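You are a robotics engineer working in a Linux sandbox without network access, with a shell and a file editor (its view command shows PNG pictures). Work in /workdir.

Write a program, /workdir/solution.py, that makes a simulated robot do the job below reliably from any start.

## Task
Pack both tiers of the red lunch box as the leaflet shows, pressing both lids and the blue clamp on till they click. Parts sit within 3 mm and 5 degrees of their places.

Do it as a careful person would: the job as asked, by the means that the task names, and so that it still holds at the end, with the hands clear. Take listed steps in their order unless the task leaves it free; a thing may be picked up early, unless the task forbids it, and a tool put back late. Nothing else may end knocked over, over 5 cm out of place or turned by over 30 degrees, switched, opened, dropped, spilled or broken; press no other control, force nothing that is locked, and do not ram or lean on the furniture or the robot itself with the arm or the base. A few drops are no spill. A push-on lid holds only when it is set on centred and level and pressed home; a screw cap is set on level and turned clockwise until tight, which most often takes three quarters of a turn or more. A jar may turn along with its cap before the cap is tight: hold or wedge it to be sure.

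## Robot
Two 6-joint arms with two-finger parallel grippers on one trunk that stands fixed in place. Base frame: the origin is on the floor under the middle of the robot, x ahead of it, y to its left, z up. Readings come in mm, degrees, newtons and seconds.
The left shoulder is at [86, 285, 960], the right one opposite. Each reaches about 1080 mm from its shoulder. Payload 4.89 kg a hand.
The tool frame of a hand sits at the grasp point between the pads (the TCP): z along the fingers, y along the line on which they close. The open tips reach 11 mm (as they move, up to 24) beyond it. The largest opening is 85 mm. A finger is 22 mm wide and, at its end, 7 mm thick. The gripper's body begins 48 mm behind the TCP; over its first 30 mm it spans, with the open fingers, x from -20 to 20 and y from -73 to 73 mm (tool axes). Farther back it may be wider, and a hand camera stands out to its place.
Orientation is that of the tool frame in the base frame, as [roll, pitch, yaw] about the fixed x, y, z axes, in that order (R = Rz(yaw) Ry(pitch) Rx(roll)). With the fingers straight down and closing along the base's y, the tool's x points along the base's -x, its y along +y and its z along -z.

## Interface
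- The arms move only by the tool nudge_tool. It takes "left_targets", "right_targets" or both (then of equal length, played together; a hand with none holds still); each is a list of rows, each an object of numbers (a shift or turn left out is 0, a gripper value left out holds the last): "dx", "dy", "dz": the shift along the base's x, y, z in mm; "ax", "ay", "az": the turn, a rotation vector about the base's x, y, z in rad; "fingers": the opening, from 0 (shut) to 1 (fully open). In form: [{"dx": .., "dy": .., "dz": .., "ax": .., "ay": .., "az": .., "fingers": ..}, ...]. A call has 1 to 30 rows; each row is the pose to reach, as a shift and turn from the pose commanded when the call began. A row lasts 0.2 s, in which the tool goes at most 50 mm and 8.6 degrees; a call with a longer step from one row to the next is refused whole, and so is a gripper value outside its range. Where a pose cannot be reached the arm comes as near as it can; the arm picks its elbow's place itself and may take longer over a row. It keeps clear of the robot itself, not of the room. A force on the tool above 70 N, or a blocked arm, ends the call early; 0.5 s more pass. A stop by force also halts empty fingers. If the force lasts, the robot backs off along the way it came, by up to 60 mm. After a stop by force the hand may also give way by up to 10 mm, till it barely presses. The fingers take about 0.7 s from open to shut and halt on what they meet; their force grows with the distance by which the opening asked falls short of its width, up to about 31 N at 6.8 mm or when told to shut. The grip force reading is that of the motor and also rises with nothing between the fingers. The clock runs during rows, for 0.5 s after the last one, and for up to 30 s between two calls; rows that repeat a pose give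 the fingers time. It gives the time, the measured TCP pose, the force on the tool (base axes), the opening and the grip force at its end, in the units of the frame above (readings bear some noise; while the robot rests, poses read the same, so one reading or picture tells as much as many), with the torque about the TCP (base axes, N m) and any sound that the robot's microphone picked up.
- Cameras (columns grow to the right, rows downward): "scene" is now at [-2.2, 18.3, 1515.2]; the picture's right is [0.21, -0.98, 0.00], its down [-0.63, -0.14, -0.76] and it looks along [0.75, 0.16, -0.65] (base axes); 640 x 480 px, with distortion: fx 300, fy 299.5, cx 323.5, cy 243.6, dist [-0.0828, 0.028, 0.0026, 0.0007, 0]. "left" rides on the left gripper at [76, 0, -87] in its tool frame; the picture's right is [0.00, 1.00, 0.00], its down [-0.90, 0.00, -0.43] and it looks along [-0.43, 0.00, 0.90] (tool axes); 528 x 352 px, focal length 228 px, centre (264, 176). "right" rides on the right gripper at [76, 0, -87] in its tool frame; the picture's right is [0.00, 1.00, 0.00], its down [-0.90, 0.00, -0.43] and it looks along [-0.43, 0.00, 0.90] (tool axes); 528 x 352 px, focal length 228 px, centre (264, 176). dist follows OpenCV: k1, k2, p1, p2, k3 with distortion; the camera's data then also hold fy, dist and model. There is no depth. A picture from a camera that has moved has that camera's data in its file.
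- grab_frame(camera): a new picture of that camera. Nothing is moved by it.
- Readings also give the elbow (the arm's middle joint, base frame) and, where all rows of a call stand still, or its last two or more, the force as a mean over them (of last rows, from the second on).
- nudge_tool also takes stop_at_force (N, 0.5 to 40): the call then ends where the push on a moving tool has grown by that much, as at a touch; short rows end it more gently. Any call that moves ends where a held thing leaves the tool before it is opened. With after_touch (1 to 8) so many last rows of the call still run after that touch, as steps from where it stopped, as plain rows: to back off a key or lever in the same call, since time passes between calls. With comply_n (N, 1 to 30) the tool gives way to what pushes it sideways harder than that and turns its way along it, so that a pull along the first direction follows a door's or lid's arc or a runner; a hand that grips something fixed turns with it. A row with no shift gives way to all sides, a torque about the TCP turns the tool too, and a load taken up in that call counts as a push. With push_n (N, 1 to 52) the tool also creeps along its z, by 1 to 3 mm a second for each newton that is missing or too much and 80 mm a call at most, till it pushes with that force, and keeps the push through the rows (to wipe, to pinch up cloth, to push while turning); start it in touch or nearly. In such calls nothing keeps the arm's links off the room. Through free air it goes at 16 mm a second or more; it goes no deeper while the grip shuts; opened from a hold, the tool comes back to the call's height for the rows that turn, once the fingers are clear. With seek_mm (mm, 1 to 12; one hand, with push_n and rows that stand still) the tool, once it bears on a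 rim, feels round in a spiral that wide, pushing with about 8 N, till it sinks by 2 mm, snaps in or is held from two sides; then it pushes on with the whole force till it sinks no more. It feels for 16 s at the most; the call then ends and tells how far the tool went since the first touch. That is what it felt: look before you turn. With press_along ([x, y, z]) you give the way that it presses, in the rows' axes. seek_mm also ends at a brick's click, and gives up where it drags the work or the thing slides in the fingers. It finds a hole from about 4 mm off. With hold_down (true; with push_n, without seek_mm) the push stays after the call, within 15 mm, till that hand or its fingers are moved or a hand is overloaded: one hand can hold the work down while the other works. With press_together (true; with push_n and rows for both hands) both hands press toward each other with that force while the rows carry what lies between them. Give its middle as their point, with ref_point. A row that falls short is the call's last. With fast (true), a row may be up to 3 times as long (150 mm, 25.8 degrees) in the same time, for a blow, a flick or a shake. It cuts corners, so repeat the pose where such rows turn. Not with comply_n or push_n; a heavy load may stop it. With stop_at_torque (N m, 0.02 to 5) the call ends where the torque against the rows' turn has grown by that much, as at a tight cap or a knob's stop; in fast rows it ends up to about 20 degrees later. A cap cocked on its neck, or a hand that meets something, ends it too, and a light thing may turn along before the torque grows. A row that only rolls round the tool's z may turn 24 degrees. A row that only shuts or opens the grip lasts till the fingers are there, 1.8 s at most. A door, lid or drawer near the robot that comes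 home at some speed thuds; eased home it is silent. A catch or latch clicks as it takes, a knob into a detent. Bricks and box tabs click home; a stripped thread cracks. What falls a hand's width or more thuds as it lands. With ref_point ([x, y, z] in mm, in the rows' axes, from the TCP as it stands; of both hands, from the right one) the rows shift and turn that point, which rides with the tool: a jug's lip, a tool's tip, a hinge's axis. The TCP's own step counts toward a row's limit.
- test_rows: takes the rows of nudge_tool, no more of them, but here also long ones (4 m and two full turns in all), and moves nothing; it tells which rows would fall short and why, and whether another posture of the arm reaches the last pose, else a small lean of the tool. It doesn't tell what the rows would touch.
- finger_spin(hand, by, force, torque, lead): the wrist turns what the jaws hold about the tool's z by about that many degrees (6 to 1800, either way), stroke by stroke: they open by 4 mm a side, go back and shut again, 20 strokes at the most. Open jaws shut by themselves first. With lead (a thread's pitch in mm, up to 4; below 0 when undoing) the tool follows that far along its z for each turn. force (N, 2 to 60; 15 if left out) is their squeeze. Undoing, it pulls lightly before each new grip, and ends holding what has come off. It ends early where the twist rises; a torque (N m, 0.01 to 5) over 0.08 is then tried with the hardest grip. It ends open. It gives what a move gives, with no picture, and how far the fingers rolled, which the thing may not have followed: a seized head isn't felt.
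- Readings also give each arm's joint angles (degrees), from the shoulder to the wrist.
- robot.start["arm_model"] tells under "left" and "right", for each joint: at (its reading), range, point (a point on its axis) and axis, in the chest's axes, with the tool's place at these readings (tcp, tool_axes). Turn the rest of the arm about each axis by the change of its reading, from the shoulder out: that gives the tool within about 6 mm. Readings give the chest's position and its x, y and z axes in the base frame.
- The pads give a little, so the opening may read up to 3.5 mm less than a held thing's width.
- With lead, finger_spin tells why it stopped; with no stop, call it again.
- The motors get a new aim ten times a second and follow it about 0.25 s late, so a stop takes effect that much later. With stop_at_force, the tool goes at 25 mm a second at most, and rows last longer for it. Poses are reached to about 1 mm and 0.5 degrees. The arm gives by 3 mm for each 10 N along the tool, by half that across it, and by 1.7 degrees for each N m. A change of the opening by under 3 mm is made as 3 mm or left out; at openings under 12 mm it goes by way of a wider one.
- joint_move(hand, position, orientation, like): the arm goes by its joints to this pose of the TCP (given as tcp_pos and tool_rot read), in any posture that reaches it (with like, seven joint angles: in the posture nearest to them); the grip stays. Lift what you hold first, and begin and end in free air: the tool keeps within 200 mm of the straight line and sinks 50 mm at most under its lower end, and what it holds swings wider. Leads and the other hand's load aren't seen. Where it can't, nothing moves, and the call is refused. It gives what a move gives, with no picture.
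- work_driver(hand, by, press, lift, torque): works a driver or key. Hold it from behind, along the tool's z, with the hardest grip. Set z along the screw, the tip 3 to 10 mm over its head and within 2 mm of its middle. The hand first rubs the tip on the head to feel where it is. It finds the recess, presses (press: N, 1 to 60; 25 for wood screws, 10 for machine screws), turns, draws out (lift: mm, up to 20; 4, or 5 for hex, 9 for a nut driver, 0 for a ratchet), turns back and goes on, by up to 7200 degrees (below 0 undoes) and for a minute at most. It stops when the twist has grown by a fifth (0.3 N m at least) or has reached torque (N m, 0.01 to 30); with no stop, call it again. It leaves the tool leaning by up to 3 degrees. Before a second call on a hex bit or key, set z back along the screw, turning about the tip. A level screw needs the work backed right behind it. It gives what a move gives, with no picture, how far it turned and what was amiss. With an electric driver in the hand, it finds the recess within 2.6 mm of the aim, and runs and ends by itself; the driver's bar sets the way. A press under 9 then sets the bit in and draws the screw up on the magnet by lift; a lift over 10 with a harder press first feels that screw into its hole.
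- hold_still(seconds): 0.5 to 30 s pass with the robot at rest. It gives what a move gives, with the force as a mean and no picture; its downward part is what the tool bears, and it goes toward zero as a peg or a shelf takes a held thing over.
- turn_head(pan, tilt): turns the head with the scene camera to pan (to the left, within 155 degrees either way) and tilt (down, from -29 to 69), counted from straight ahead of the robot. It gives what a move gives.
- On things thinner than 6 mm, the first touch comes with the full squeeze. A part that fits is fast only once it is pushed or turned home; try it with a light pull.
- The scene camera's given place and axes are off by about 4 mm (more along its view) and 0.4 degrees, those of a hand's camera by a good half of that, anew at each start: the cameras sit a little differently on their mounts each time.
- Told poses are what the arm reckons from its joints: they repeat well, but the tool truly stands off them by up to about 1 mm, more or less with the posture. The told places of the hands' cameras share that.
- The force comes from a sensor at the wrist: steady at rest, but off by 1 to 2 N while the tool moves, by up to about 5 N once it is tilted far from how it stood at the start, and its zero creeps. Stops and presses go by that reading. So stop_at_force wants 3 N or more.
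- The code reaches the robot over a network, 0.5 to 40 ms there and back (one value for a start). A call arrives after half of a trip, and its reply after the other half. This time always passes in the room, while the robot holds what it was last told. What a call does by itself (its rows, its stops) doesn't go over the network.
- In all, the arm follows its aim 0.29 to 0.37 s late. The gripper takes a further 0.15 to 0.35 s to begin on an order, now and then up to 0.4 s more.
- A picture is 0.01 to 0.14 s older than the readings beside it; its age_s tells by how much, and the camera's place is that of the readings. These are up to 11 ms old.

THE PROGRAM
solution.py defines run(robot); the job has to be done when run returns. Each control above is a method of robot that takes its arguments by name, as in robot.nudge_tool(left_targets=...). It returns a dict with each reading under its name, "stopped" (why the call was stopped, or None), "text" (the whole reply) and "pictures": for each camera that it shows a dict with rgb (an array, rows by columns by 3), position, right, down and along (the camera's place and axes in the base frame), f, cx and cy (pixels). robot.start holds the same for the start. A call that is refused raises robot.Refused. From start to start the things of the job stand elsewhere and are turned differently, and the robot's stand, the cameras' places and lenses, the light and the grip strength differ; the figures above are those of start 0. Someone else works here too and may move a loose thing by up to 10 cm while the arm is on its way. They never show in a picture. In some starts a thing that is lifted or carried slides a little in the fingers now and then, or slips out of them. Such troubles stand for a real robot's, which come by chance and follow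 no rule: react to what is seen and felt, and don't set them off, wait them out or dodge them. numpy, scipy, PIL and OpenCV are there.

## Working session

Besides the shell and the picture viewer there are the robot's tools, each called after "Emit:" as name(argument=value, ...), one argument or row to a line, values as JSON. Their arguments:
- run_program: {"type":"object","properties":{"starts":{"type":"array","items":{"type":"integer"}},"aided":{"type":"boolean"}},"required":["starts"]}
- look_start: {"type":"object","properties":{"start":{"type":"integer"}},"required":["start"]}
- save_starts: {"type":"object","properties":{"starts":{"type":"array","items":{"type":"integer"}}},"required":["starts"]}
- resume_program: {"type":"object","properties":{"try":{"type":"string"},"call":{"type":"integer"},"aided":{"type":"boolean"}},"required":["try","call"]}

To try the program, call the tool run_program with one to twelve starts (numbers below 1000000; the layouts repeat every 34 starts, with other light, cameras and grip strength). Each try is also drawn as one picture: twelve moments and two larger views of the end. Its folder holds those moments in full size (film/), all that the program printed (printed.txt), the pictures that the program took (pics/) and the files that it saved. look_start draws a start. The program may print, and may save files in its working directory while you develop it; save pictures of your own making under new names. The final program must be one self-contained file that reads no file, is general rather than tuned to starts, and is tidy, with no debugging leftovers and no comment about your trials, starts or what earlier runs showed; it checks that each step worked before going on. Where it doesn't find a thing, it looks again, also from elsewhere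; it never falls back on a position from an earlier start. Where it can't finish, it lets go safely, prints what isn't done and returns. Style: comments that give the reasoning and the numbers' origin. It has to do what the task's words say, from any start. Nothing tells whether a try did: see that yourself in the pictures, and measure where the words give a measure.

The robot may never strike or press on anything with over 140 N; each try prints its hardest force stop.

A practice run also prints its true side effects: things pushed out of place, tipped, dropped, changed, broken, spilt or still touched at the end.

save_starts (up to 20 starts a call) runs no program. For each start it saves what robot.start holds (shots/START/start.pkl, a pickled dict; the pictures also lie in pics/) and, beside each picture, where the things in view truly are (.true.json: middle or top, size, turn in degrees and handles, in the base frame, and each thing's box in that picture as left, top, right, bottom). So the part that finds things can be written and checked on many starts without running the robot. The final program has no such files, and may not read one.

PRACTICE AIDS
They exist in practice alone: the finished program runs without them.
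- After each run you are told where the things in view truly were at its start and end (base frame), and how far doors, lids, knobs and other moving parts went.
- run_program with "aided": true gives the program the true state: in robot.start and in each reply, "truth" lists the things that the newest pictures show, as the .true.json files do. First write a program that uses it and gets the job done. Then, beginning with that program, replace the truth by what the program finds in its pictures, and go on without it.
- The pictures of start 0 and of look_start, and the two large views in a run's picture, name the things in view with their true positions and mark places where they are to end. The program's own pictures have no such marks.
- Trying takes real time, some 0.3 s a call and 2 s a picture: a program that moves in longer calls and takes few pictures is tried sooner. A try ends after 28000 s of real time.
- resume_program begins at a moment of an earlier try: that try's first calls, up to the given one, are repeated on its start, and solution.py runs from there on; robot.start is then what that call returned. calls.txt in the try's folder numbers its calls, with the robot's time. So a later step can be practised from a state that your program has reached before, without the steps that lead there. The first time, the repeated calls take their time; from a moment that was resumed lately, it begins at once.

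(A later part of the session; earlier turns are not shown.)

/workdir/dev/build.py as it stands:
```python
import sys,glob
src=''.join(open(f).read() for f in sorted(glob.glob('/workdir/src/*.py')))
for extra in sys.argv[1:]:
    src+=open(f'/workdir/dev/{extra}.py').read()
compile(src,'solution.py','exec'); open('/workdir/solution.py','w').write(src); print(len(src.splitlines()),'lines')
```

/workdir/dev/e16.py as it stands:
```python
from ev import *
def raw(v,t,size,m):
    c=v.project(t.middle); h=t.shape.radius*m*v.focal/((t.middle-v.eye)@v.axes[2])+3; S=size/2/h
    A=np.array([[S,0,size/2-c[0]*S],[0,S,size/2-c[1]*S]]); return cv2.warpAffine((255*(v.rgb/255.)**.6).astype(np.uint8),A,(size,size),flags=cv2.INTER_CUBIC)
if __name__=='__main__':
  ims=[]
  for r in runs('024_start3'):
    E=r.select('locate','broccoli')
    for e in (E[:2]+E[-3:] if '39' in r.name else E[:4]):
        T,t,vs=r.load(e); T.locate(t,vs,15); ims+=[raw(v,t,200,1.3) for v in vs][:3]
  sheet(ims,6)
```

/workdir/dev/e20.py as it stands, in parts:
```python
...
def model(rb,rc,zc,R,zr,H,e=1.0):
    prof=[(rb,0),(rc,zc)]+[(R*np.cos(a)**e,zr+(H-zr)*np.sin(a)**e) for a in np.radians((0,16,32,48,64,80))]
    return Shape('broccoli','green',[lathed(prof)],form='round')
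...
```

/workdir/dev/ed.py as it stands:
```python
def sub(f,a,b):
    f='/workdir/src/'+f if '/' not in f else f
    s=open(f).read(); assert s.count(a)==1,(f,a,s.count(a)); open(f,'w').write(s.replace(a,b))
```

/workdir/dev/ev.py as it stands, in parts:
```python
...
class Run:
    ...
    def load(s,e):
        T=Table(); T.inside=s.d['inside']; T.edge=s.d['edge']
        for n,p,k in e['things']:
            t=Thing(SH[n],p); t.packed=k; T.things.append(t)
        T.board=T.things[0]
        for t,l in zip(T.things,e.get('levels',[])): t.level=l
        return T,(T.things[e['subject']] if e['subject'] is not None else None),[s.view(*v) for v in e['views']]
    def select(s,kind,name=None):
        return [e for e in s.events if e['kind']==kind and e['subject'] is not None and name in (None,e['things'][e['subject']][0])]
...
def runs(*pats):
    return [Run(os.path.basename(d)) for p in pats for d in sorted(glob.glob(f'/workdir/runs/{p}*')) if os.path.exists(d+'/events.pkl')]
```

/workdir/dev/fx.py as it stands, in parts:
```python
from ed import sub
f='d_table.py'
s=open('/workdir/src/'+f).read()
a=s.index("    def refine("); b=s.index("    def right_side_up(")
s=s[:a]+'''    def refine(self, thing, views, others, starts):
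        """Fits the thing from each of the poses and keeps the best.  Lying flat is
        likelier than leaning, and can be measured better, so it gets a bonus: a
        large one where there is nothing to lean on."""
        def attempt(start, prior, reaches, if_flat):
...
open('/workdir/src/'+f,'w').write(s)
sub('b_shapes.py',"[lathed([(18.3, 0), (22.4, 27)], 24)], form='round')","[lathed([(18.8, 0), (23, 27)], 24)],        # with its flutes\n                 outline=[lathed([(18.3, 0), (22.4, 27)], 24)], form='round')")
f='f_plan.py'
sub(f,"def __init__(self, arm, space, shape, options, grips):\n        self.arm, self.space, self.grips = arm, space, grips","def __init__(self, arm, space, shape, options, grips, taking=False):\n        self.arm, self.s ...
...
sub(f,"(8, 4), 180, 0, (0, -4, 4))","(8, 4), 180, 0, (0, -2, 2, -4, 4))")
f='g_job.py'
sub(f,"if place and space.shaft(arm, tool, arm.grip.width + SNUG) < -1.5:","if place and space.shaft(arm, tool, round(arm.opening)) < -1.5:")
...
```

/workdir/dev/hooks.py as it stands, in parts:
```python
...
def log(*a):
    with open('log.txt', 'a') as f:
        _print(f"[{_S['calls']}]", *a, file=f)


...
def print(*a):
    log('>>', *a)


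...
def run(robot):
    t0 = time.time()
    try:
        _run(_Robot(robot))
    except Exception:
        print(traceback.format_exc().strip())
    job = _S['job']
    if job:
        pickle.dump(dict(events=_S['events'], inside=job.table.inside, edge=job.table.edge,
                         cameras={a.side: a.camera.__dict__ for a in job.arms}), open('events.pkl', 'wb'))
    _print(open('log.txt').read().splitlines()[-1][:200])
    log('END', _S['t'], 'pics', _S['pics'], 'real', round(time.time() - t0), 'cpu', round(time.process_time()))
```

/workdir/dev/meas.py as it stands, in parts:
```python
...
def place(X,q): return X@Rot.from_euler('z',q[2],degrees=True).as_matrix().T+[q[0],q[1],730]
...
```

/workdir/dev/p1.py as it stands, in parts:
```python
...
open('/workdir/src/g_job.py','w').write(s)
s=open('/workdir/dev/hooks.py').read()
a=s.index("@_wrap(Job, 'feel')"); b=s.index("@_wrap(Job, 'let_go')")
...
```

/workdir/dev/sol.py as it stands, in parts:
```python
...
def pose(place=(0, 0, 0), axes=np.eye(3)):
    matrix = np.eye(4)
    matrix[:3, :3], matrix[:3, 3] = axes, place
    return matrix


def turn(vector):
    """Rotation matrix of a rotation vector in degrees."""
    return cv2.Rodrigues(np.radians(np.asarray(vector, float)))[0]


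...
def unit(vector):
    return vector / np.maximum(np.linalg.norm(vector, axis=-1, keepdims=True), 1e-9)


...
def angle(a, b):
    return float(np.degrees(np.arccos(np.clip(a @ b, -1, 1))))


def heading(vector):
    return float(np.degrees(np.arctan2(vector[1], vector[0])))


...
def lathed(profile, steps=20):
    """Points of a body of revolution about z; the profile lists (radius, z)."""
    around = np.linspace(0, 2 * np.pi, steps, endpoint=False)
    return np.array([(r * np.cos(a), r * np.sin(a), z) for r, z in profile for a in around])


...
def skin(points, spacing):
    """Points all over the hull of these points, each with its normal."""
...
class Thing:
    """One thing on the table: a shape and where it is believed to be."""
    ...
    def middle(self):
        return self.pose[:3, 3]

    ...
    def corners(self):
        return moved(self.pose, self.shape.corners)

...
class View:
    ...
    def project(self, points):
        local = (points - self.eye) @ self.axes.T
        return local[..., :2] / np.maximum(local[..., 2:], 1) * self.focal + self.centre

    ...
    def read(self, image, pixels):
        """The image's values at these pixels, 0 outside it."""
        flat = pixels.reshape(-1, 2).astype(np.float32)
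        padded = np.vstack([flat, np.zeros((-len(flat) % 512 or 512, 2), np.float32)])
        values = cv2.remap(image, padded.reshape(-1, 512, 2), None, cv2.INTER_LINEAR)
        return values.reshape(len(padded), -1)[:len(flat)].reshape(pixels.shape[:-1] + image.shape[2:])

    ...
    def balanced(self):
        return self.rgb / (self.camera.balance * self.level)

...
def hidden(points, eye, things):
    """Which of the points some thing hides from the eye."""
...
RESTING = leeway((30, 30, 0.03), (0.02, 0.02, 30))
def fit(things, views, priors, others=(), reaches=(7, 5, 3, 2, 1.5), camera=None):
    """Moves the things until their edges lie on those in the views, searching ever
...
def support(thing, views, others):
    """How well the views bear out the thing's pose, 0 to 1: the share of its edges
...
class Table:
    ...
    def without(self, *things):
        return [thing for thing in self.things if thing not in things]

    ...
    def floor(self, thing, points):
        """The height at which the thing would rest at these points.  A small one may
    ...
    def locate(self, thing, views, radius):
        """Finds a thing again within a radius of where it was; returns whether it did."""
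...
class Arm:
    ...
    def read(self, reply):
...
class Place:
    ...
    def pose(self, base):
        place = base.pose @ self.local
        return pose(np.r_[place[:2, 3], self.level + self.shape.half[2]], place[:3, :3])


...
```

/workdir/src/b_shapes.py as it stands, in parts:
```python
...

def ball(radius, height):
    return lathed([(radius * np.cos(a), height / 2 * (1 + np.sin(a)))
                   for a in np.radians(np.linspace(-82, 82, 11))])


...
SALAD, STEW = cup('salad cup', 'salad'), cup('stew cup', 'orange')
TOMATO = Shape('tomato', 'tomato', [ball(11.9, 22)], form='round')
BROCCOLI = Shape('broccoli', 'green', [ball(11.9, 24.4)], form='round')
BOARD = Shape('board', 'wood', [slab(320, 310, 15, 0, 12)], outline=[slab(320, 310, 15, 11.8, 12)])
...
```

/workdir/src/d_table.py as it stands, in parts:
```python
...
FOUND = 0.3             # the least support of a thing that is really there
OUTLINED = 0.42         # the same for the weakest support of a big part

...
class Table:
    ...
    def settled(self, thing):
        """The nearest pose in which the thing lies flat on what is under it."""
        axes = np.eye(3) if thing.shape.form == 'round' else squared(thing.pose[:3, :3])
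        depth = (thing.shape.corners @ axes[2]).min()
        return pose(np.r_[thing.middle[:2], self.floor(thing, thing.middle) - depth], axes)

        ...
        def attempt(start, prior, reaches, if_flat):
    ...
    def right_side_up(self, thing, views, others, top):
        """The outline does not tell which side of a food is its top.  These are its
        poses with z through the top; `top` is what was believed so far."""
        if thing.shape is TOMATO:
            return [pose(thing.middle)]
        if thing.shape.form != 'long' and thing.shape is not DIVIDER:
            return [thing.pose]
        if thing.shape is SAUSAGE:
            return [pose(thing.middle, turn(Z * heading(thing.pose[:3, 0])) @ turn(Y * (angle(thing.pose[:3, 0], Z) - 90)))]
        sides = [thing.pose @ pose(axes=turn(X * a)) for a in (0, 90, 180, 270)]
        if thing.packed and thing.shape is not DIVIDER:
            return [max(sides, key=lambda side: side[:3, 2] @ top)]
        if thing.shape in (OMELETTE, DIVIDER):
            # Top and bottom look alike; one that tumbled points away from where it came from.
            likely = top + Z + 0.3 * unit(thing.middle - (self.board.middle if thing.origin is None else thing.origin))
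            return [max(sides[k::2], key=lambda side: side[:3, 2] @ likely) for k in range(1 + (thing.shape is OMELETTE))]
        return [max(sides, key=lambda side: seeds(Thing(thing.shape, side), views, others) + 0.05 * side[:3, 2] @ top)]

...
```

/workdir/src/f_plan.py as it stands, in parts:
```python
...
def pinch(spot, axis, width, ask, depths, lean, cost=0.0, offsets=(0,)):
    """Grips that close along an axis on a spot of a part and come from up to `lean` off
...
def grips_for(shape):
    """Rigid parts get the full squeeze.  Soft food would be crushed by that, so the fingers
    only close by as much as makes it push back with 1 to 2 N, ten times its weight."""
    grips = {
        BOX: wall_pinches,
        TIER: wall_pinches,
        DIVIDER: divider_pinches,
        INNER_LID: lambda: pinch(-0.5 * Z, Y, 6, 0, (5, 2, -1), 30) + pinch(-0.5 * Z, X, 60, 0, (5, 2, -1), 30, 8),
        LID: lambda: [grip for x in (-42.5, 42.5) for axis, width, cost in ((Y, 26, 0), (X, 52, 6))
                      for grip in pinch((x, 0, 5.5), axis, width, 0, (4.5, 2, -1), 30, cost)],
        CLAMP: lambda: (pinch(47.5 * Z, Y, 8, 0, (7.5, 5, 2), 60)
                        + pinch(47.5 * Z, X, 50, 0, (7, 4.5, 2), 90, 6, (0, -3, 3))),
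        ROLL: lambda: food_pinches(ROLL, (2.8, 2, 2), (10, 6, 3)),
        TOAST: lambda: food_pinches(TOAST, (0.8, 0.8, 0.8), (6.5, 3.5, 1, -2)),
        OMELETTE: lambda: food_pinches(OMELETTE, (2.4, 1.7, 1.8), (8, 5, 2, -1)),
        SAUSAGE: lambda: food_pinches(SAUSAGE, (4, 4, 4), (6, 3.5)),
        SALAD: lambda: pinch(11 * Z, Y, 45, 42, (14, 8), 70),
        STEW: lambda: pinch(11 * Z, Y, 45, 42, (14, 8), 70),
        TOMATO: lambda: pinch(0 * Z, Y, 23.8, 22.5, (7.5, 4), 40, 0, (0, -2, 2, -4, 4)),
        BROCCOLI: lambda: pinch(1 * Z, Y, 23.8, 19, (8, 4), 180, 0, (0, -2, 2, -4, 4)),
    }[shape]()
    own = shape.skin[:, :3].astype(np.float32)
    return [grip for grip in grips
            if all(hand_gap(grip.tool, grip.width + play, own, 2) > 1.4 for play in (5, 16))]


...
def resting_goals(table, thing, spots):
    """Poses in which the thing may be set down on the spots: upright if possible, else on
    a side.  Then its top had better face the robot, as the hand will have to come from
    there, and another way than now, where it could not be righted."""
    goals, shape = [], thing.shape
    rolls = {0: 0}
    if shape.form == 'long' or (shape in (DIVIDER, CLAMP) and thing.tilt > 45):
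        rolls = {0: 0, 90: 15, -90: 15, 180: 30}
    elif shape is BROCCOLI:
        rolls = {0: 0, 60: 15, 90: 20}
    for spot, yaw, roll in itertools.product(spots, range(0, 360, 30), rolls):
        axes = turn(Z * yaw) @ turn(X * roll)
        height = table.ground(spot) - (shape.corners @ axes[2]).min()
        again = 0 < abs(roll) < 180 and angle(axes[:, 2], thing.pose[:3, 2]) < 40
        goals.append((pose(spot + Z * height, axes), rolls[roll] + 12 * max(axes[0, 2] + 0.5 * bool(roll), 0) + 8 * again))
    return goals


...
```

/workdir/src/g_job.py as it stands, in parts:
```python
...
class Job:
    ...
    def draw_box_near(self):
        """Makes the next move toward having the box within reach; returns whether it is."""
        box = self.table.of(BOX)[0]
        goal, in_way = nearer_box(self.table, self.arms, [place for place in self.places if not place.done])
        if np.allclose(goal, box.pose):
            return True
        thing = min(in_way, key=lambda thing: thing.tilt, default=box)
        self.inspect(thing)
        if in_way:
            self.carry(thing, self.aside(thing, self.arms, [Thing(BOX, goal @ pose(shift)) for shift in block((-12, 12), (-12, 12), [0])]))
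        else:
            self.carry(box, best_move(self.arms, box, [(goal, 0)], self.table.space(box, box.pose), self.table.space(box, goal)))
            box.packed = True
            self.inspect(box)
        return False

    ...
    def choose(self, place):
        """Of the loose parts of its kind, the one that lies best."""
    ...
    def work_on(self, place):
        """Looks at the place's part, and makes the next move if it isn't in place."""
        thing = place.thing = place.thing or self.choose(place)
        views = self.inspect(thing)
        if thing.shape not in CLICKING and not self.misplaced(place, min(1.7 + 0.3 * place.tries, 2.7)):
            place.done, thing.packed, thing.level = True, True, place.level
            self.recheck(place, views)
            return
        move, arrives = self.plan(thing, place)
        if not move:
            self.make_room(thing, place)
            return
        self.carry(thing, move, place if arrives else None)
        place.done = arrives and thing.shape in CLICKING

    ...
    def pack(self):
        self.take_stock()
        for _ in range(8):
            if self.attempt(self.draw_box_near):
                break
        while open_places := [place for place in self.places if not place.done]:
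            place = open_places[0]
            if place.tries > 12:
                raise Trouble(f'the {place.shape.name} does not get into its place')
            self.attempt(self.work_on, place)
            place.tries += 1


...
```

View /workdir/tmp/a.png

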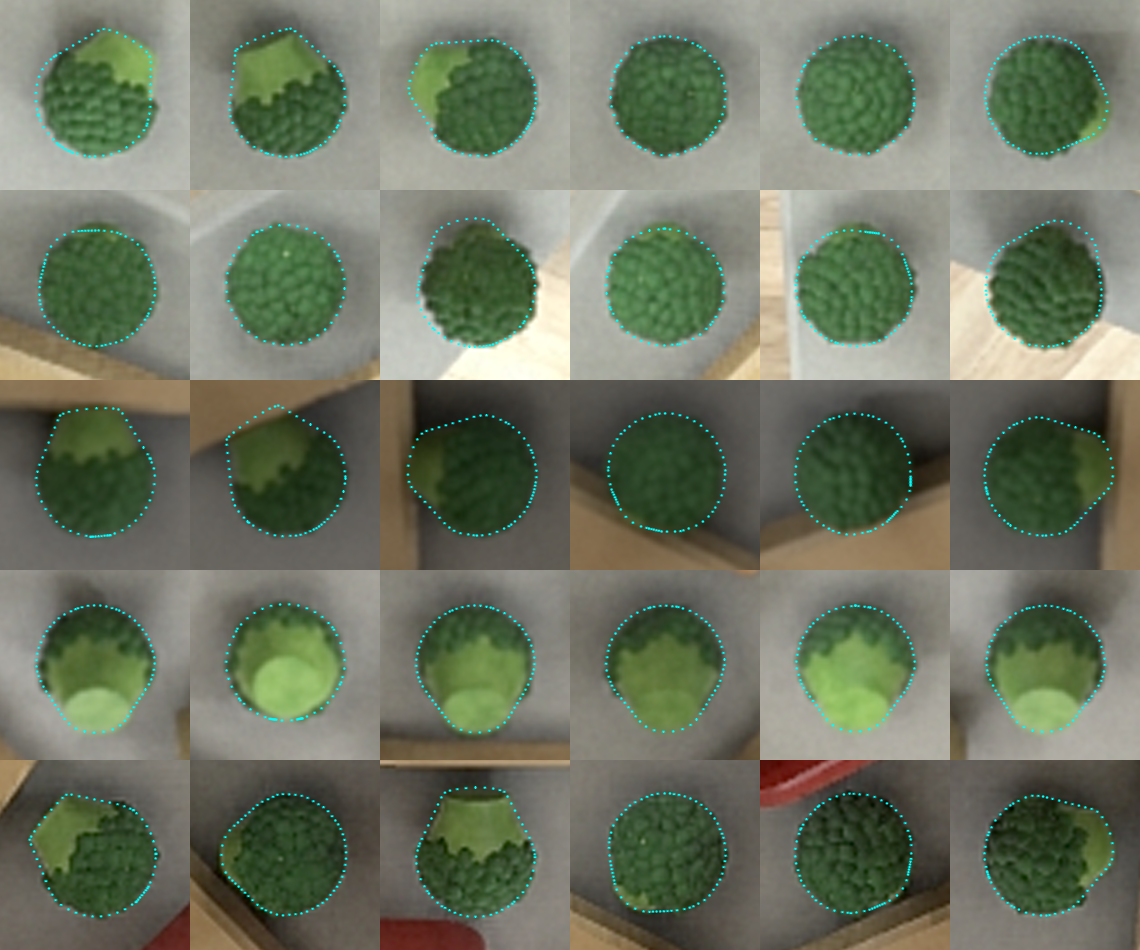

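```bash
cd /workdir/dev; cat > e21.py <<'E'
from e20 import *
sh=model(6.3,11,9.7,11.9,12.1,24.4)
AX=[np.eye(3),turn(X*180)]+[turn(Z*a)@turn(X*62) for a in range(0,360,10)]
A=np.array([a[:,2] for a in AX])
def merit(t,vs,others,feat,c0=-0.2):
    tot=0
    for v in vs:
        P=t.middle+10*D; f=D@unit(v.eye-t.middle); px=v.project(P)
        seen=(f>0.45)&(v.read(v.free,px)>0)&~hidden(P,v.eye,others)
        r,g,b=v.read(v.balanced().astype(np.float32),px).T
        tot=tot+np.clip(feat(r,g,b),-1,1)*seen*f
    return np.clip((A@D.T-c0)*5,-1,1)@tot/np.abs(tot).sum()
F=[lambda r,g,b:(0.10-(r-b))/0.04,lambda r,g,b:(0.13-(r-b))/0.04, lambda r,g,b:(0.38-(r+g-2*b))/0.1]
for r in runs('025','024_start3','024_start43'):
    for e in [e for e in r.select('locate','broccoli') if e['radius']<=15][:6]:
        T,t,vs=r.load(e)
        if e['radius']: T.locate(t,vs,15)
        o=T.without(t); s=''
        for f in F:
            m=merit(t,vs,o,f); k=np.argmax(m[1:])+1; s+=f' | {angle(A[k],Z):3.0f} {heading(A[k]):4.0f} {m[k]-m[0]:5.2f}'
        s+=' || '
        for ax in (AX[0],AX[k]):
            u=Thing(sh,pose(np.r_[t.middle[:2],T.floor(t,t.middle)-(sh.corners@ax[2]).min()],ax)); fit([u],vs,[RESTING],o,(4,3,2,1.5)); s+=f' {support(u,vs,o):.2f}'
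        print(r.name,len(vs),t.middle.round(),s,f'{heading(u.pose[:3,2]):.0f}')
E
python e21.py
```

```text
025_start35 3 [ 973. -304.  742.]  |  62  120  0.11 |  62  130  0.03 |  62  120  0.11 ||  0.53 0.59 110
025_start35 6 [ 973. -304.  742.]  |  62  120  0.14 |  62  130  0.08 |  62  120  0.14 ||  0.56 0.60 113
025_start35 3 [ 587. -193.  742.]  |  62  120 -0.19 |  62  120 -0.19 |  62  100 -0.22 ||  0.65 0.53 75
025_start35 6 [ 587. -193.  742.]  |  62  130 -0.26 |  62  130 -0.26 |  62  130 -0.28 ||  0.67 0.55 138
025_start38 3 [842. -23. 742.]  |  62  100  0.21 |  62  110  0.16 |  62  100  0.23 ||  0.60 0.72 98
025_start38 6 [842. -23. 742.]  |  62  100  0.24 |  62  100  0.18 |  62  100  0.25 ||  0.57 0.71 95
025_start38 3 [ 882. -214.  754.]  |  62  180 -0.26 |  62  180 -0.27 |  62  180 -0.28 ||  0.65 0.48 174
025_start38 6 [ 882. -214.  754.]  |  62 -170 -0.30 |  62 -170 -0.30 |  62 -170 -0.31 ||  0.72 0.50 -166
025_start42 3 [743. -80. 754.]  |  62  120 -0.21 |  62  120 -0.21 |  62  120 -0.21 ||  0.73 0.49 124
025_start42 6 [743. -80. 754.]  |  62  130 -0.29 |  62  150 -0.29 |  62  150 -0.29 ||  0.73 0.51 152
025_start42 3 [ 732. -291.  742.]  | 180  -90  1.47 | 180  -90  1.31 | 180  -90  1.47 ||  0.59 0.73 13
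025_start42 6 [ 732. -291.  742.]  | 180  -90  1.41 | 180  -90  1.23 | 180  -90  1.42 ||  0.58 0.73 -0
025_start45 3 [670. 107. 742.]  |  62 -130 -0.17 |  62 -120 -0.18 |  62 -120 -0.16 ||  0.72 0.50 -102
025_start45 6 [670. 107. 742.]  |  62  -10 -0.31 |  62  -10 -0.30 |  62  -10 -0.30 ||  0.75 0.51 -10
025_start45 3 [706.  41. 742.]  |  62   90  0.07 |  62   90  0.00 |  62   90  0.05 ||  0.56 0.73 84
025_start45 6 [706.  41. 742.]  |  62  100  0.11 |  62  100  0.05 |  62  100  0.09 ||  0.59 0.71 91
024_start36 3 [ 680. -201.  754.]  |  62  150 -0.28 |  62  150 -0.27 |  62  150 -0.28 ||  0.73 0.46 159
024_start36 3 [814. 245. 806.]  |  62 -150 -0.13 |  62 -150 -0.13 |  62 -150 -0.13 ||  0.68 0.58 -147
024_start36 3 [ 811. -229.  754.]  |  62 -140 -0.21 |  62 -140 -0.20 |  62 -140 -0.20 ||  0.58 0.45 -142
024_start36 3 [805. 134. 806.]  |  62  170 -0.24 |  62  170 -0.24 |  62  170 -0.24 ||  0.69 0.62 165
024_start39 3 [733.  36. 742.]  |  62 -140 -0.25 |  62 -140 -0.25 |  62 -140 -0.25 ||  0.74 0.50 -134
024_start39 3 [804. -40. 754.]  |  62  130 -0.25 |  62  130 -0.27 |  62  130 -0.27 ||  0.78 0.53 131
024_start39 3 [804. -40. 754.]  |  62  130 -0.25 |  62  130 -0.28 |  62  130 -0.29 ||  0.77 0.51 131
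024_start39 3 [805. -41. 754.]  |  62  130 -0.25 |  62  130 -0.28 |  62  130 -0.28 ||  0.71 0.52 134
024_start39 3 [894. 108. 806.]  |  62  120 -0.11 |  62  120 -0.11 |  62  120 -0.11 ||  0.69 0.59 129
024_start39 3 [ 873. -197.  754.]  |  62  130 -0.29 |  62  130 -0.29 |  62  130 -0.30 ||  0.74 0.47 136
```

```bash
cd /workdir/dev; cat > /tmp/p2.py <<'E'
from ed import sub
sub('b_shapes.py',"""def ball(radius, height):
    return lathed([(radius * np.cos(a), height / 2 * (1 + np.sin(a)))
                   for a in np.radians(np.linspace(-82, 82, 11))])
""","""def arc(radius, height, start):
    \"\"\"The profile of a squashed ball, from this latitude up.\"\"\"
    return [(radius * np.cos(a), height / 2 * (1 + np.sin(a))) for a in np.radians(np.arange(start, 83, 16.4))]
""")
sub('b_shapes.py',"[ball(11.9, 22)]","[lathed(arc(11.9, 22, -82))]")
sub('b_shapes.py',"[ball(11.9, 24.4)]","[lathed([(6.3, 0), (11, 9.7)] + arc(11.9, 24.4, 0))]")
s=open('/workdir/src/c_vision.py').read()
s+='''

def crowned(thing, views, others, tops):
    """How well each of these directions suits as a floret's top, -1 to 1: the stem is
    yellowish (red over blue by a fifth of the table's brightness) and the crown is not."""
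    around, crown = unit(thing.shape.skin[:, :3]), 0
    points = thing.middle + 10 * around
    for view in views:
        facing, pixels = around @ unit(view.eye - thing.middle), view.project(points)
        seen = (facing > 0.45) & (view.read(view.free, pixels) > 0) & ~hidden(points, view.eye, others)
        red, _, blue = view.read(view.balanced(), pixels).T
        crown = crown + np.clip((0.1 - red + blue) / 0.04, -1, 1) * seen * facing
    return np.clip(5 * tops @ around.T + 1, -1, 1) @ crown / (np.abs(crown).sum() + 1)
'''
open('/workdir/src/c_vision.py','w').write(s)
sub('d_table.py',"""OUTLINED = 0.42 ""","""TOPPLED = 62            # the tilt of a floret that lies on its side
FLORET_RESTS = np.array([np.eye(3), turn(X * 180)] + [turn(Z * a) @ turn(X * TOPPLED) for a in range(0, 360, 10)])
OUTLINED = 0.42 """)
sub('d_table.py',"""        depth = (thing.shape.corners @ axes[2]).min()
""","""        if thing.shape is BROCCOLI:
            axes = FLORET_RESTS[np.argmax(FLORET_RESTS[:, :, 2] @ thing.pose[:3, 2])]
        depth = (thing.shape.corners @ axes[2]).min()
""")
sub('d_table.py',"""            return [pose(thing.middle)]
""","""            return [pose(thing.middle)]
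        if thing.shape is BROCCOLI:
            merit = crowned(thing, views, others, FLORET_RESTS[:, :, 2])
            return [pose(thing.middle, FLORET_RESTS[k]) for k in {0, np.argmax(merit)}]
""")
sub('f_plan.py',"BROCCOLI: lambda: pinch(1 * Z, Y,","BROCCOLI: lambda: pinch(0 * Z, X,")
sub('f_plan.py',"rolls = {0: 0, 60: 15, 90: 20}","rolls = {0: 0, TOPPLED: 15, 180: 30}")
sub('g_job.py',"""        for _ in range(8):
            if self.attempt(self.draw_box_near):
                break
        while open_places""","""        while open_places""")
sub('g_job.py',"""        thing = place.thing = place.thing or self.choose(place)
""","""        if place is self.places[0] and not self.draw_box_near():
            return
        thing = place.thing = place.thing or self.choose(place)
""")
sub('g_job.py',"""        if np.allclose(goal, box.pose):
            return True""","""        if np.allclose(goal, box.pose):
            return True""")
sub('g_job.py',"place.tries > 12","place.tries > 16")
E
PYTHONPATH=. python /tmp/p2.py; grep -n "TOPPLED\|FOUND =\|OUTLINED =" ../src/*.py; cat > e22.py <<'E'
from e16 import *
for r in runs('025','024_start3','024_start43'):
    for e in [e for e in r.select('locate','broccoli') if e['radius']==15][:6]:
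        T,t,vs=r.load(e); t0=time.time()
        T.locate(t,vs,15); s=f'{t.middle.round(1)} t{t.tilt:.0f} h{heading(t.pose[:3,2]):.0f} s{t.score:.2f}'
        T.locate(t,vs,15); print(r.name,s,f'| {t.middle.round(1)} t{t.tilt:.0f} h{heading(t.pose[:3,2]):.0f} s{t.score:.2f}',round(time.time()-t0,1))
E
python e22.py
```

```text
../src/d_table.py:9:FOUND = 0.3             # the least support of a thing that is really there
../src/d_table.py:10:TOPPLED = 62            # the tilt of a floret that lies on its side
../src/d_table.py:11:FLORET_RESTS = np.array([np.eye(3), turn(X * 180)] + [turn(Z * a) @ turn(X * TOPPLED) for a in range(0, 360, 10)])
../src/d_table.py:12:OUTLINED = 0.42         # the same for the weakest support of a big part
../src/f_plan.py:174:        rolls = {0: 0, TOPPLED: 15, 180: 30}
025_start35 [ 973.3 -304.   741.3] t62 h109 s0.60 | [ 973.3 -304.   741.3] t62 h109 s0.60 0.5
025_start35 [ 586.9 -193.3  742.1] t0 h143 s0.67 | [ 586.9 -193.3  742.1] t0 h137 s0.67 0.4
025_start38 [842.3 -22.8 741.3] t62 h99 s0.74 | [842.2 -22.8 741.3] t62 h98 s0.74 0.5
025_start38 [ 882.  -214.   754.1] t0 h-151 s0.68 | [ 882.  -214.   754.1] t0 h-142 s0.68 0.4
025_start42 [743.3 -80.1 754.1] t0 h156 s0.76 | [743.3 -80.1 754.1] t0 h159 s0.76 0.4
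025_start42 [ 731.7 -290.7  742.1] t180 h13 s0.75 | [ 731.7 -290.7  742.1] t180 h10 s0.75 0.5
025_start45 [670.  107.4 742.1] t0 h-91 s0.75 | [670.  107.4 742.1] t0 h-91 s0.75 0.3
025_start45 [706.4  40.6 741.3] t62 h84 s0.75 | [706.4  40.6 741.3] t62 h84 s0.75 0.5
024_start36 [ 679.7 -201.3  754.1] t0 h153 s0.76 | [ 679.7 -201.3  754.1] t0 h158 s0.76 0.4
024_start36 [813.5 244.4 806.6] t0 h83 s0.70 | [813.5 244.4 806.6] t0 h83 s0.71 0.7
024_start36 [ 811.1 -228.7  754.1] t0 h150 s0.59 | [ 811.1 -228.7  754.1] t0 h162 s0.59 0.4
024_start36 [804.6 133.7 806.6] t0 h-53 s0.70 | [804.6 133.7 806.6] t0 h-55 s0.70 0.7
024_start39 [733.5  36.4 742.1] t0 h166 s0.75 | [733.5  36.4 742.1] t0 h166 s0.75 0.4
024_start39 [804.1 -40.5 754.1] t0 h95 s0.80 | [804.1 -40.5 754.1] t0 h96 s0.80 0.4
024_start39 [804.2 -40.4 754.1] t0 h97 s0.79 | [804.2 -40.4 754.1] t0 h95 s0.79 0.4
024_start39 [804.5 -40.9 754.1] t0 h102 s0.73 | [804.5 -40.9 754.1] t0 h102 s0.73 0.4
024_start39 [894.1 107.9 806.6] t0 h-0 s0.70 | [894.1 107.9 806.6] t0 h5 s0.70 0.7
024_start39 [ 872.9 -196.6  754.1] t0 h124 s0.75 | [ 872.9 -196.6  754.1] t0 h133 s0.76 0.3
```

```bash
cd /workdir/dev; python - <<'E'
from ed import sub
sub('g_job.py',"""        if place is self.places[0] and not self.draw_box_near():
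            return
        thing = place.thing = place.thing or self.choose(place)
""","""        thing = place.thing = place.thing or self.choose(place)
        if place is self.places[0] and not thing.packed and place.tries < 8 and not self.draw_box_near():
            return
""")
sub('/workdir/dev/hooks.py',"    t0 = time.time()\n    try:","    t0 = time.time()\n    import os; log('cwd', os.getcwd())\n    try:")
E
python build.py hooks
```

```text
2314 lines
```

Emit:
run_program(
  starts=[68,69,72,73,74,75,76,84],
  aided=true,
)

```text
start 68: the program ran to its end; ended at 2393 s after 1247 calls; force stops 0; side effects: none; picture: runs/026_start68/film.png
truly, at the start (base frame, mm): lunch box middle [755.0, 228.0, 753.0], turned -175.0 degrees; box divider middle [579.0, 204.0, 747.0], turned -176.0 degrees; side dish tier middle [723.0, 380.0, 753.0], turned -1.0 degrees; rice roll middle [730.0, -286.0, 745.0], turned -9.0 degrees; rice roll middle [951.0, 115.0, 745.0], turned 38.0 degrees; rice roll middle [885.0, -261.0, 745.0], turned 135.0 degrees; sesame toast finger middle [689.0, 107.0, 746.0], turned 60.0 degrees; sesame toast finger middle [732.0, -66.0, 752.0], turned -127.0 degrees; salad cup middle [916.0, 242.0, 743.0], turned -135.0 degrees; stew cup middle [675.0, 9.0, 755.0], turned -78.0 degrees; omelette slice middle [880.0, 139.0, 740.0], turned 11.0 degrees; omelette slice middle [587.0, -143.0, 742.0], turned 82.0 degrees; small sausage middle [854.0, -108.0, 751.0], turned 169.0 degrees; small sausage middle [987.0, -218.0, 739.0], turned 43.0 degrees; cherry tomato middle [593.0, -211.0, 741.0], turned -22.0 degrees; cherry tomato middle [710.0, -169.0, 753.0], turned -171.0 degrees
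truly, at the end (base frame, mm): lunch box middle [756.0, 227.0, 753.0], turned -176.0 degrees; side dish tier middle [757.0, 227.0, 808.0], turned 4.0 degrees; sealing lid middle [756.0, 227.0, 781.0], turned -176.0 degrees; lunch box lid middle [757.0, 227.0, 836.0], turned 4.0 degrees; lid clamp middle [1034.0, 354.0, 787.0], turned 5.0 degrees
[1246] >> Stopping: the clamp does not get into its place. Not done: clamp

start 69: the program ran to its end; ended at 2318 s after 1199 calls; force stops 0; side effects: none; picture: runs/026_start69/film.png
truly, at the start (base frame, mm): lunch box middle [776.0, 144.0, 753.0], turned -94.0 degrees; box divider middle [657.0, 274.0, 747.0], turned 19.0 degrees; side dish tier middle [801.0, 335.0, 753.0], turned -4.0 degrees; rice roll middle [653.0, 72.0, 745.0], turned -70.0 degrees; rice roll middle [843.0, -230.0, 757.0], turned -137.0 degrees; rice roll middle [680.0, -23.0, 757.0], turned -58.0 degrees; sesame toast finger middle [640.0, -354.0, 740.0], turned 114.0 degrees; sesame toast finger middle [719.0, -363.0, 740.0], turned -26.0 degrees; salad cup middle [719.0, -150.0, 755.0], turned -2.0 degrees; stew cup middle [812.0, 2.0, 755.0], turned -17.0 degrees; omelette slice middle [689.0, -238.0, 754.0], turned -42.0 degrees; omelette slice middle [968.0, 200.0, 742.0], turned 3.0 degrees; small sausage middle [919.0, 108.0, 739.0], turned 143.0 degrees; small sausage middle [831.0, -348.0, 739.0], turned 135.0 degrees; cherry tomato middle [868.0, 42.0, 741.0], turned 83.0 degrees; cherry tomato middle [680.0, -354.0, 741.0], turned 180.0 degrees
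truly, at the end (base frame, mm): lunch box middle [774.0, 142.0, 753.0], turned -94.0 degrees; side dish tier middle [773.0, 142.0, 808.0], turned 87.0 degrees; sealing lid middle [774.0, 142.0, 781.0], turned 86.0 degrees; lunch box lid middle [773.0, 142.0, 836.0], turned 86.0 degrees; lid clamp middle [774.0, 142.0, 803.0], turned -93.0 degrees
[1198] >> The lunch box is packed and closed.

start 72: the program ran to its end; ended at 2302 s after 1232 calls; force stops 0; side effects: none; picture: runs/026_start72/film.png
truly, at the start (base frame, mm): lunch box middle [756.0, 77.0, 753.0], turned -90.0 degrees; box divider middle [643.0, 266.0, 747.0], turned -33.0 degrees; side dish tier middle [826.0, 297.0, 753.0], turned 12.0 degrees; rice roll middle [590.0, -34.0, 745.0], turned -1.0 degrees; rice roll middle [600.0, -383.0, 745.0], turned 60.0 degrees; rice roll middle [955.0, -256.0, 752.0], turned -89.0 degrees; sesame toast finger middle [742.0, -367.0, 748.0], turned -16.0 degrees; sesame toast finger middle [614.0, -138.0, 746.0], turned -147.0 degrees; salad cup middle [755.0, -176.0, 755.0], turned 102.0 degrees; stew cup middle [807.0, -365.0, 750.0], turned 174.0 degrees; omelette slice middle [590.0, 38.0, 742.0], turned 68.0 degrees; omelette slice middle [666.0, -268.0, 754.0], turned 21.0 degrees; small sausage middle [779.0, -100.0, 751.0], turned 56.0 degrees; small sausage middle [921.0, 122.0, 739.0], turned 9.0 degrees; cherry tomato middle [867.0, 42.0, 741.0], turned -164.0 degrees; cherry tomato middle [920.0, -324.0, 753.0], turned -128.0 degrees
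truly, at the end (base frame, mm): lunch box middle [755.0, 76.0, 753.0], turned -88.0 degrees; side dish tier middle [754.0, 76.0, 808.0], turned -88.0 degrees; sealing lid middle [755.0, 76.0, 781.0], turned 92.0 degrees; lunch box lid middle [754.0, 76.0, 836.0], turned -88.0 degrees; lid clamp middle [755.0, 76.0, 803.0], turned 92.0 degrees
[1231] >> The lunch box is packed and closed.

start 73: the program ran to its end; ended at 1806 s after 954 calls; force stops 0; side effects: none; picture: runs/026_start73/film.png
truly, at the start (base frame, mm): lunch box middle [839.0, 143.0, 753.0], turned 179.0 degrees; box divider middle [620.0, 205.0, 747.0], turned -174.0 degrees; side dish tier middle [783.0, 353.0, 753.0], turned 129.0 degrees; rice roll middle [683.0, 197.0, 745.0], turned -114.0 degrees; rice roll middle [962.0, -221.0, 746.0], turned 24.0 degrees; rice roll middle [720.0, -200.0, 757.0], turned -92.0 degrees; sesame toast finger middle [633.0, 49.0, 745.0], turned -26.0 degrees; sesame toast finger middle [725.0, -322.0, 740.0], turned -67.0 degrees; salad cup middle [882.0, 29.0, 751.0], turned 170.0 degrees; stew cup middle [806.0, -333.0, 743.0], turned 1.0 degrees; omelette slice middle [818.0, -82.0, 754.0], turned 20.0 degrees; omelette slice middle [656.0, -281.0, 754.0], turned 144.0 degrees; small sausage middle [618.0, -203.0, 751.0], turned -147.0 degrees; small sausage middle [842.0, -264.0, 751.0], turned 0.0 degrees; cherry tomato middle [582.0, -288.0, 741.0], turned 37.0 degrees; cherry tomato middle [628.0, -74.0, 753.0], turned 16.0 degrees
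truly, at the end (base frame, mm): lunch box middle [840.0, 142.0, 753.0], turned 180.0 degrees; side dish tier middle [840.0, 141.0, 808.0], turned 180.0 degrees; sealing lid middle [840.0, 142.0, 781.0], turned 180.0 degrees; lunch box lid middle [840.0, 141.0, 836.0], turned 180.0 degrees; lid clamp middle [840.0, 142.0, 803.0], turned 180.0 degrees
[953] >> The lunch box is packed and closed.

start 74: the program ran to its end; ended at 2119 s after 1087 calls; force stops 0; side effects: none; picture: runs/026_start74/film.png
truly, at the start (base frame, mm): lunch box middle [758.0, 34.0, 753.0], turned -96.0 degrees; box divider middle [759.0, 321.0, 747.0], turned 43.0 degrees; side dish tier middle [771.0, 197.0, 753.0], turned 1.0 degrees; rice roll middle [886.0, 16.0, 745.0], turned -40.0 degrees; rice roll middle [699.0, -316.0, 757.0], turned 107.0 degrees; rice roll middle [868.0, -66.0, 752.0], turned 159.0 degrees; sesame toast finger middle [633.0, -41.0, 740.0], turned -62.0 degrees; sesame toast finger middle [601.0, -408.0, 741.0], turned -149.0 degrees; salad cup middle [646.0, -123.0, 755.0], turned 15.0 degrees; stew cup middle [784.0, -386.0, 755.0], turned -36.0 degrees; omelette slice middle [596.0, -216.0, 742.0], turned 64.0 degrees; omelette slice middle [627.0, 155.0, 742.0], turned 105.0 degrees; small sausage middle [857.0, -442.0, 739.0], turned -29.0 degrees; small sausage middle [970.0, -275.0, 739.0], turned -92.0 degrees; cherry tomato middle [973.0, -123.0, 741.0], turned -72.0 degrees; cherry tomato middle [900.0, -383.0, 753.0], turned -93.0 degrees
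truly, at the end (base frame, mm): lunch box middle [759.0, 34.0, 753.0], turned -96.0 degrees; side dish tier middle [759.0, 34.0, 808.0], turned 84.0 degrees; sealing lid middle [759.0, 34.0, 781.0], turned -96.0 degrees; lunch box lid middle [759.0, 34.0, 836.0], turned -95.0 degrees; lid clamp middle [759.0, 34.0, 803.0], turned 84.0 degrees
[1086] >> The lunch box is packed and closed.

start 75: the program ran to its end; ended at 108 s after 47 calls; force stops 1, the hardest at 70 N; side effects: none; picture: runs/026_start75/film.png
truly, at the start (base frame, mm): lunch box middle [759.0, 107.0, 753.0], turned 105.0 degrees; box divider middle [943.0, 169.0, 747.0], turned 153.0 degrees; side dish tier middle [810.0, 296.0, 753.0], turned -3.0 degrees; rice roll middle [679.0, -109.0, 757.0], turned 95.0 degrees; rice roll middle [595.0, -309.0, 745.0], turned -179.0 degrees; rice roll middle [751.0, -90.0, 757.0], turned -109.0 degrees; sesame toast finger middle [782.0, -214.0, 752.0], turned -55.0 degrees; sesame toast finger middle [762.0, -387.0, 740.0], turned -49.0 degrees; salad cup middle [915.0, -200.0, 755.0], turned 3.0 degrees; stew cup middle [660.0, -343.0, 755.0], turned -16.0 degrees; omelette slice middle [854.0, -242.0, 754.0], turned 109.0 degrees; omelette slice middle [800.0, -6.0, 740.0], turned 12.0 degrees; small sausage middle [831.0, -310.0, 751.0], turned -164.0 degrees; small sausage middle [935.0, -288.0, 746.0], turned -155.0 degrees; cherry tomato middle [593.0, -47.0, 741.0], turned 35.0 degrees; cherry tomato middle [877.0, -381.0, 742.0], turned 110.0 degrees
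truly, at the end (base frame, mm): lunch box middle [692.0, 98.0, 753.0], turned 102.0 degrees; box divider middle [943.0, 169.0, 747.0], turned 153.0 degrees; side dish tier middle [810.0, 296.0, 753.0], turned -3.0 degrees; rice roll middle [679.0, -109.0, 757.0], turned 95.0 degrees; rice roll middle [595.0, -309.0, 745.0], turned -179.0 degrees; rice roll middle [751.0, -90.0, 757.0], turned -109.0 degrees; sesame toast finger middle [782.0, -214.0, 752.0], turned -55.0 degrees; sesame toast finger middle [762.0, -387.0, 740.0], turned -49.0 degrees; salad cup middle [915.0, -200.0, 755.0], turned 3.0 degrees; stew cup middle [660.0, -343.0, 755.0], turned -16.0 degrees; omelette slice middle [854.0, -242.0, 754.0], turned 109.0 degrees; omelette slice middle [800.0, -6.0, 740.0], turned 12.0 degrees; small sausage middle [831.0, -310.0, 751.0], turned -164.0 degrees; small sausage middle [935.0, -288.0, 746.0], turned -155.0 degrees; cherry tomato middle [593.0, -47.0, 741.0], turned 35.0 degrees; cherry tomato middle [877.0, -381.0, 742.0], turned 110.0 degrees
[45] >> Stopping: the right arm was stopped in row 14 (right hand): the force on the tool passed its limit at 70 N (the readings are from after the stop); the commanded pose is now the measured one. N

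start 76: the program ran to its end; ended at 2156 s after 1160 calls; force stops 0; side effects: none; picture: runs/026_start76/film.png
truly, at the start (base frame, mm): lunch box middle [776.0, 193.0, 753.0], turned -69.0 degrees; box divider middle [927.0, 283.0, 747.0], turned -83.0 degrees; side dish tier middle [758.0, 436.0, 753.0], turned -5.0 degrees; rice roll middle [767.0, 28.0, 757.0], turned -106.0 degrees; rice roll middle [619.0, 219.0, 745.0], turned -65.0 degrees; rice roll middle [657.0, -96.0, 757.0], turned -19.0 degrees; sesame toast finger middle [673.0, -300.0, 740.0], turned 83.0 degrees; sesame toast finger middle [612.0, -190.0, 741.0], turned -18.0 degrees; salad cup middle [934.0, -120.0, 755.0], turned 114.0 degrees; stew cup middle [636.0, 100.0, 743.0], turned -173.0 degrees; omelette slice middle [806.0, -33.0, 754.0], turned 166.0 degrees; omelette slice middle [632.0, 309.0, 742.0], turned -46.0 degrees; small sausage middle [936.0, -266.0, 746.0], turned -71.0 degrees; small sausage middle [928.0, -18.0, 751.0], turned 116.0 degrees; cherry tomato middle [840.0, 27.0, 753.0], turned 87.0 degrees; cherry tomato middle [770.0, -182.0, 753.0], turned -34.0 degrees
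truly, at the end (base frame, mm): lunch box middle [777.0, 194.0, 753.0], turned -69.0 degrees; side dish tier middle [777.0, 194.0, 808.0], turned 111.0 degrees; salad cup middle [755.0, 249.0, 807.0], turned -100.0 degrees; stew cup middle [798.0, 140.0, 807.0], turned 35.0 degrees; omelette slice middle [788.0, 199.0, 805.0], turned -69.0 degrees; omelette slice middle [809.0, 206.0, 805.0], turned -69.0 degrees; small sausage middle [765.0, 190.0, 802.0], turned 111.0 degrees; cherry tomato middle [840.0, 27.0, 753.0], turned 87.0 degrees; cherry tomato middle [770.0, -182.0, 753.0], turned -34.0 degrees; broccoli floret middle [697.0, -180.0, 754.0], turned 43.0 degrees; sealing lid middle [777.0, 194.0, 781.0], turned 111.0 degrees; lunch box lid middle [977.0, 596.0, 741.0], turned 148.0 degrees; lid clamp middle [1036.0, 375.0, 787.0], turned 20.0 degrees
[1158] >> Stopping: the broccoli does not get into its place. Not done: broccoli, tomato, tomato, red lid, clamp

start 84: the program ran to its end; ended at 1713 s after 881 calls; force stops 0; side effects: none; picture: runs/026_start84/film.png
truly, at the start (base frame, mm): lunch box middle [730.0, 122.0, 753.0], turned 0.0 degrees; box divider middle [611.0, 276.0, 747.0], turned 176.0 degrees; side dish tier middle [781.0, 283.0, 753.0], turned 2.0 degrees; rice roll middle [707.0, -357.0, 749.0], turned 17.0 degrees; rice roll middle [736.0, 24.0, 746.0], turned -96.0 degrees; rice roll middle [803.0, -359.0, 745.0], turned 71.0 degrees; sesame toast finger middle [876.0, -241.0, 752.0], turned 86.0 degrees; sesame toast finger middle [713.0, -75.0, 752.0], turned -108.0 degrees; salad cup middle [960.0, -63.0, 751.0], turned -67.0 degrees; stew cup middle [907.0, 43.0, 743.0], turned -96.0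 degrees; omelette slice middle [616.0, -178.0, 748.0], turned 127.0 degrees; omelette slice middle [677.0, 9.0, 740.0], turned 160.0 degrees; small sausage middle [630.0, -374.0, 739.0], turned 145.0 degrees; small sausage middle [795.0, -277.0, 751.0], turned 114.0 degrees; cherry tomato middle [585.0, 50.0, 741.0], turned -101.0 degrees; cherry tomato middle [931.0, -202.0, 753.0], turned 104.0 degrees
truly, at the end (base frame, mm): lunch box middle [731.0, 120.0, 753.0], turned 1.0 degrees; side dish tier middle [732.0, 119.0, 808.0], turned 1.0 degrees; sealing lid middle [731.0, 120.0, 781.0], turned -179.0 degrees; lunch box lid middle [732.0, 119.0, 836.0], turned -179.0 degrees; lid clamp middle [731.0, 120.0, 803.0], turned 1.0 degrees
[880] >> The lunch box is packed and closed.
```

```bash
cd /workdir/dev; head -1 ../runs/026_start68/log.txt; python lg.py 026_start68; python lg.py 026_start76; cat ../runs/026_start75/log.txt | cut -c1-250
```

```text
[0] cwd /workdir/runs/026_start68
== 026_start68
 stop 9.5 above; F [-0.1 -0.2 -0.7] T [0. 0. 0.] stop 9.2 above; F [ 0.8 -0.1 -1.5] T [ -7.7 -53.4 -19.7]
62 divid l> c0 w3 P+ ok (0.1,-0.3,t0)
101 rice  l> c6 w52 L20>20 !left ok (-1.2,0.8,t0)
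150 salad l~ c1 w45 L10>10
179 rice  l~ c12 w32 L39>30 T49>0 stop 11.0 above; F [-2.4 -2.5 0.3] T [-298.1 286.1 -13.4] >>the fingers met something beside the rice roll.
194 rice  r~ c26 w52 L49>20 T64>90 !left
229 rice  l> c1 w52 !left ok (0.7,0.5,t22)
270 rice  r~ c27 w52 L50>40 T180>90 !left
302 rice  l~ c13 w52 L30>60 T90>0
333 rice  l> c1 w52 ok (-0.4,-0.4,t0)
370 toast l> c2 w52 ok (0.4,-0.7,t0)
408 toast l> c4 w52 L14>0 T14>0 ok (0.7,-0.,t0)
444 white l> c0 w6 P+
478 upper l> c0 w3 P+ ok
513 salad l> c0 w45 ok (-1.,-0.9,t0)
544 stew  l> c0 w45 ok (-1.,1.,t0)
574 omele l> c2 w40 ok (-0.6,-0.3,t0)
606 omele l~ c16 w40 T90>90
635 omele l~ c15 w40 T90>90
664 omele l> c17 w40 L50>40 T90>0 ok (-0.2,-0.4,t0)
699 sausa r~ c0 w44
728 sausa l> c5 w44 L10>10 ok (0.2,0.8,t0)
764 sausa r~ c4 w44 L20>20
791 sausa l> c3 w44 ok (-0.4,0.1,t144)
828 brocc l> c6 w24 ok
865 brocc r~ c0 w24
895 brocc l> c7 w24 ok
931 tomat l> c8 w24 ok (0.6,0.7,t0)
964 tomat l> c6 w24 ok (0.5,1.,t0)
996 red l l> c0 w26 P+
1030 clamp l> c10 w50 L20>20 close w50.0 False 48.1/21.4  >>the fingers missed the clamp.
1043 clamp l> c10 w50 L20>20 close w50.0 False 48.1/21.6  >>the fingers missed the clamp.
1056 clamp l> c11 w50 L20>20 close w50.0 False 48.1/22.6  >>the fingers missed the clamp.
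1069 clamp l> c13 w50 L20>20 close w50.0 False 48.1/21.5  >>the fingers missed the clamp.
1082 clamp l> c20 w50 L20>20 close w50.0 False 48.1/22.1  >>the fingers missed the clamp.
1095 clamp l> c23 w50 L20>20 close w50.0 False 48.1/21.3  >>the fingers missed the clamp.
1108 clamp l> c19 w50 L20>20 close w50.0 False 48.1/21.8  >>the fingers missed the clamp.
1121 clamp l> c30 w50 L20>20 close w50.0 False 48.1/21.6  >>the fingers missed the clamp.
1134 clamp l> c33 w50 L20>20 close w50.0 False 48.1/21.0  >>the fingers missed the clamp.
1147 clamp l> c32 w50 L20>20 close w50.0 False 48.1/21.7  >>the fingers missed the clamp.
1160 clamp l> c34 w50 L20>20 close w50.0 False 48.1/21.2  >>the fingers missed the clamp.
1173 clamp l> c24 w50 L20>20 close w50.0 False 48.1/21.2  >>the fingers missed the clamp.
1186 clamp l~ c18 w50 L20>20 close w50.0 False 48.1/22.1  >>the fingers missed the clamp.
1199 clamp l> c55 w50 L20>20 close w50.0 False 48.1/22.0  >>the fingers missed the clamp.
1212 clamp l> c48 w50 L30>30 close w50.0 False 48.1/21.2  >>the fingers missed the clamp.
1225 clamp l> c54 w50 L20>20 close w50.0 False 48.1/21.5  >>the fingers missed the clamp.
1238 clamp l> c40 w50 L20>20 close w50.0 False 48.1/21.4  >>the fingers missed the clamp. >>Stopping: the clamp does not get into its place. Not done: clamp
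END 2393.1 pics 248 real 953 cpu 127
== 026_start76
 stop 9.9 above; F [-0.6 0.1 -0.4] T [ 70.2 79.9 -10. ] stop 9.8 above; F [-0.9 0.1 -0.8] T [ 30. 59.9 -20.1]
60 divid l> c0 w3 P+ ok (-0.4,-0.2,t0)
92 rice  l> c2 w52 !left ok (-1.1,0.7,t0)
128 rice  l> c1 w52 !left ok (0.1,0.7,t0)
166 rice  l> c1 w52 ok (0.3,1.,t0)
203 toast l> c6 w52 L10>10 ok (0.1,0.,t0)
244 toast l~ c11 w52 L50>40 T90>0
274 toast l> c3 w52 ok (-0.3,-0.5,t0)
311 white l> c0 w6 P+
347 upper l> c0 w3 P+ ok
383 salad l> c8 w45 L30>30 ok (-0.7,0.1,t0)
419 stew  l> c0 w45 ok (-0.3,0.3,t0)
452 omele l> c2 w40 ok (0.6,-0.3,t0)
482 omele l> c8 w40 !left ok (-0.4,0.6,t0)
516 sausa r> c7 w44 L10>10 ok (-0.2,0.1,t0)
553 sausa r~ c9 w18 L9>20 T29>0
581 sausa l> c3 w44 ok (0.7,0.7,t0)
616 brocc l> c7 w24 ok
655 brocc r~ c36 w24 T180>180
684 brocc l~ c36 w24 T180>180
716 brocc l~ c36 w24 T180>180
746 brocc l~ c36 w24 T180>180
776 brocc l~ c36 w24 T180>180
806 brocc l~ c36 w24 T180>180
836 brocc l~ c36 w24 T180>180
866 brocc l~ c36 w24 T180>180
896 brocc l~ c36 w24 T180>180
926 brocc l~ c36 w24 T180>180
956 brocc l~ c36 w24 T180>180
986 brocc l~ c36 w24 T180>180
1016 brocc l~ c36 w24 T180>180
1046 brocc l~ c36 w24 T180>180
1076 brocc l~ c36 w24 T180>180
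1106 brocc l~ c36 w24 T180>180
1136 brocc l~ c36 w24 T180>180 >>Stopping: the broccoli does not get into its place. Not done: broccoli, tom
END 2155.5 pics 218 real 837 cpu 82
[0] cwd /workdir/runs/026_start75
[45]    ! None stopped in row 14 (right hand): the force on the tool passed its limit at 70 N (the readings are from after the stop); the commanded pose is now the measured one
[45] >> Stopping: the right arm was stopped in row 14 (right hand): the force on the tool passed its limit at 70 N (the readings are from after the stop); the commanded pose is now the measured one. Not done: divider, rice roll, rice roll, rice roll,
[47] END 107.6 pics 20 real 102 cpu 23
```

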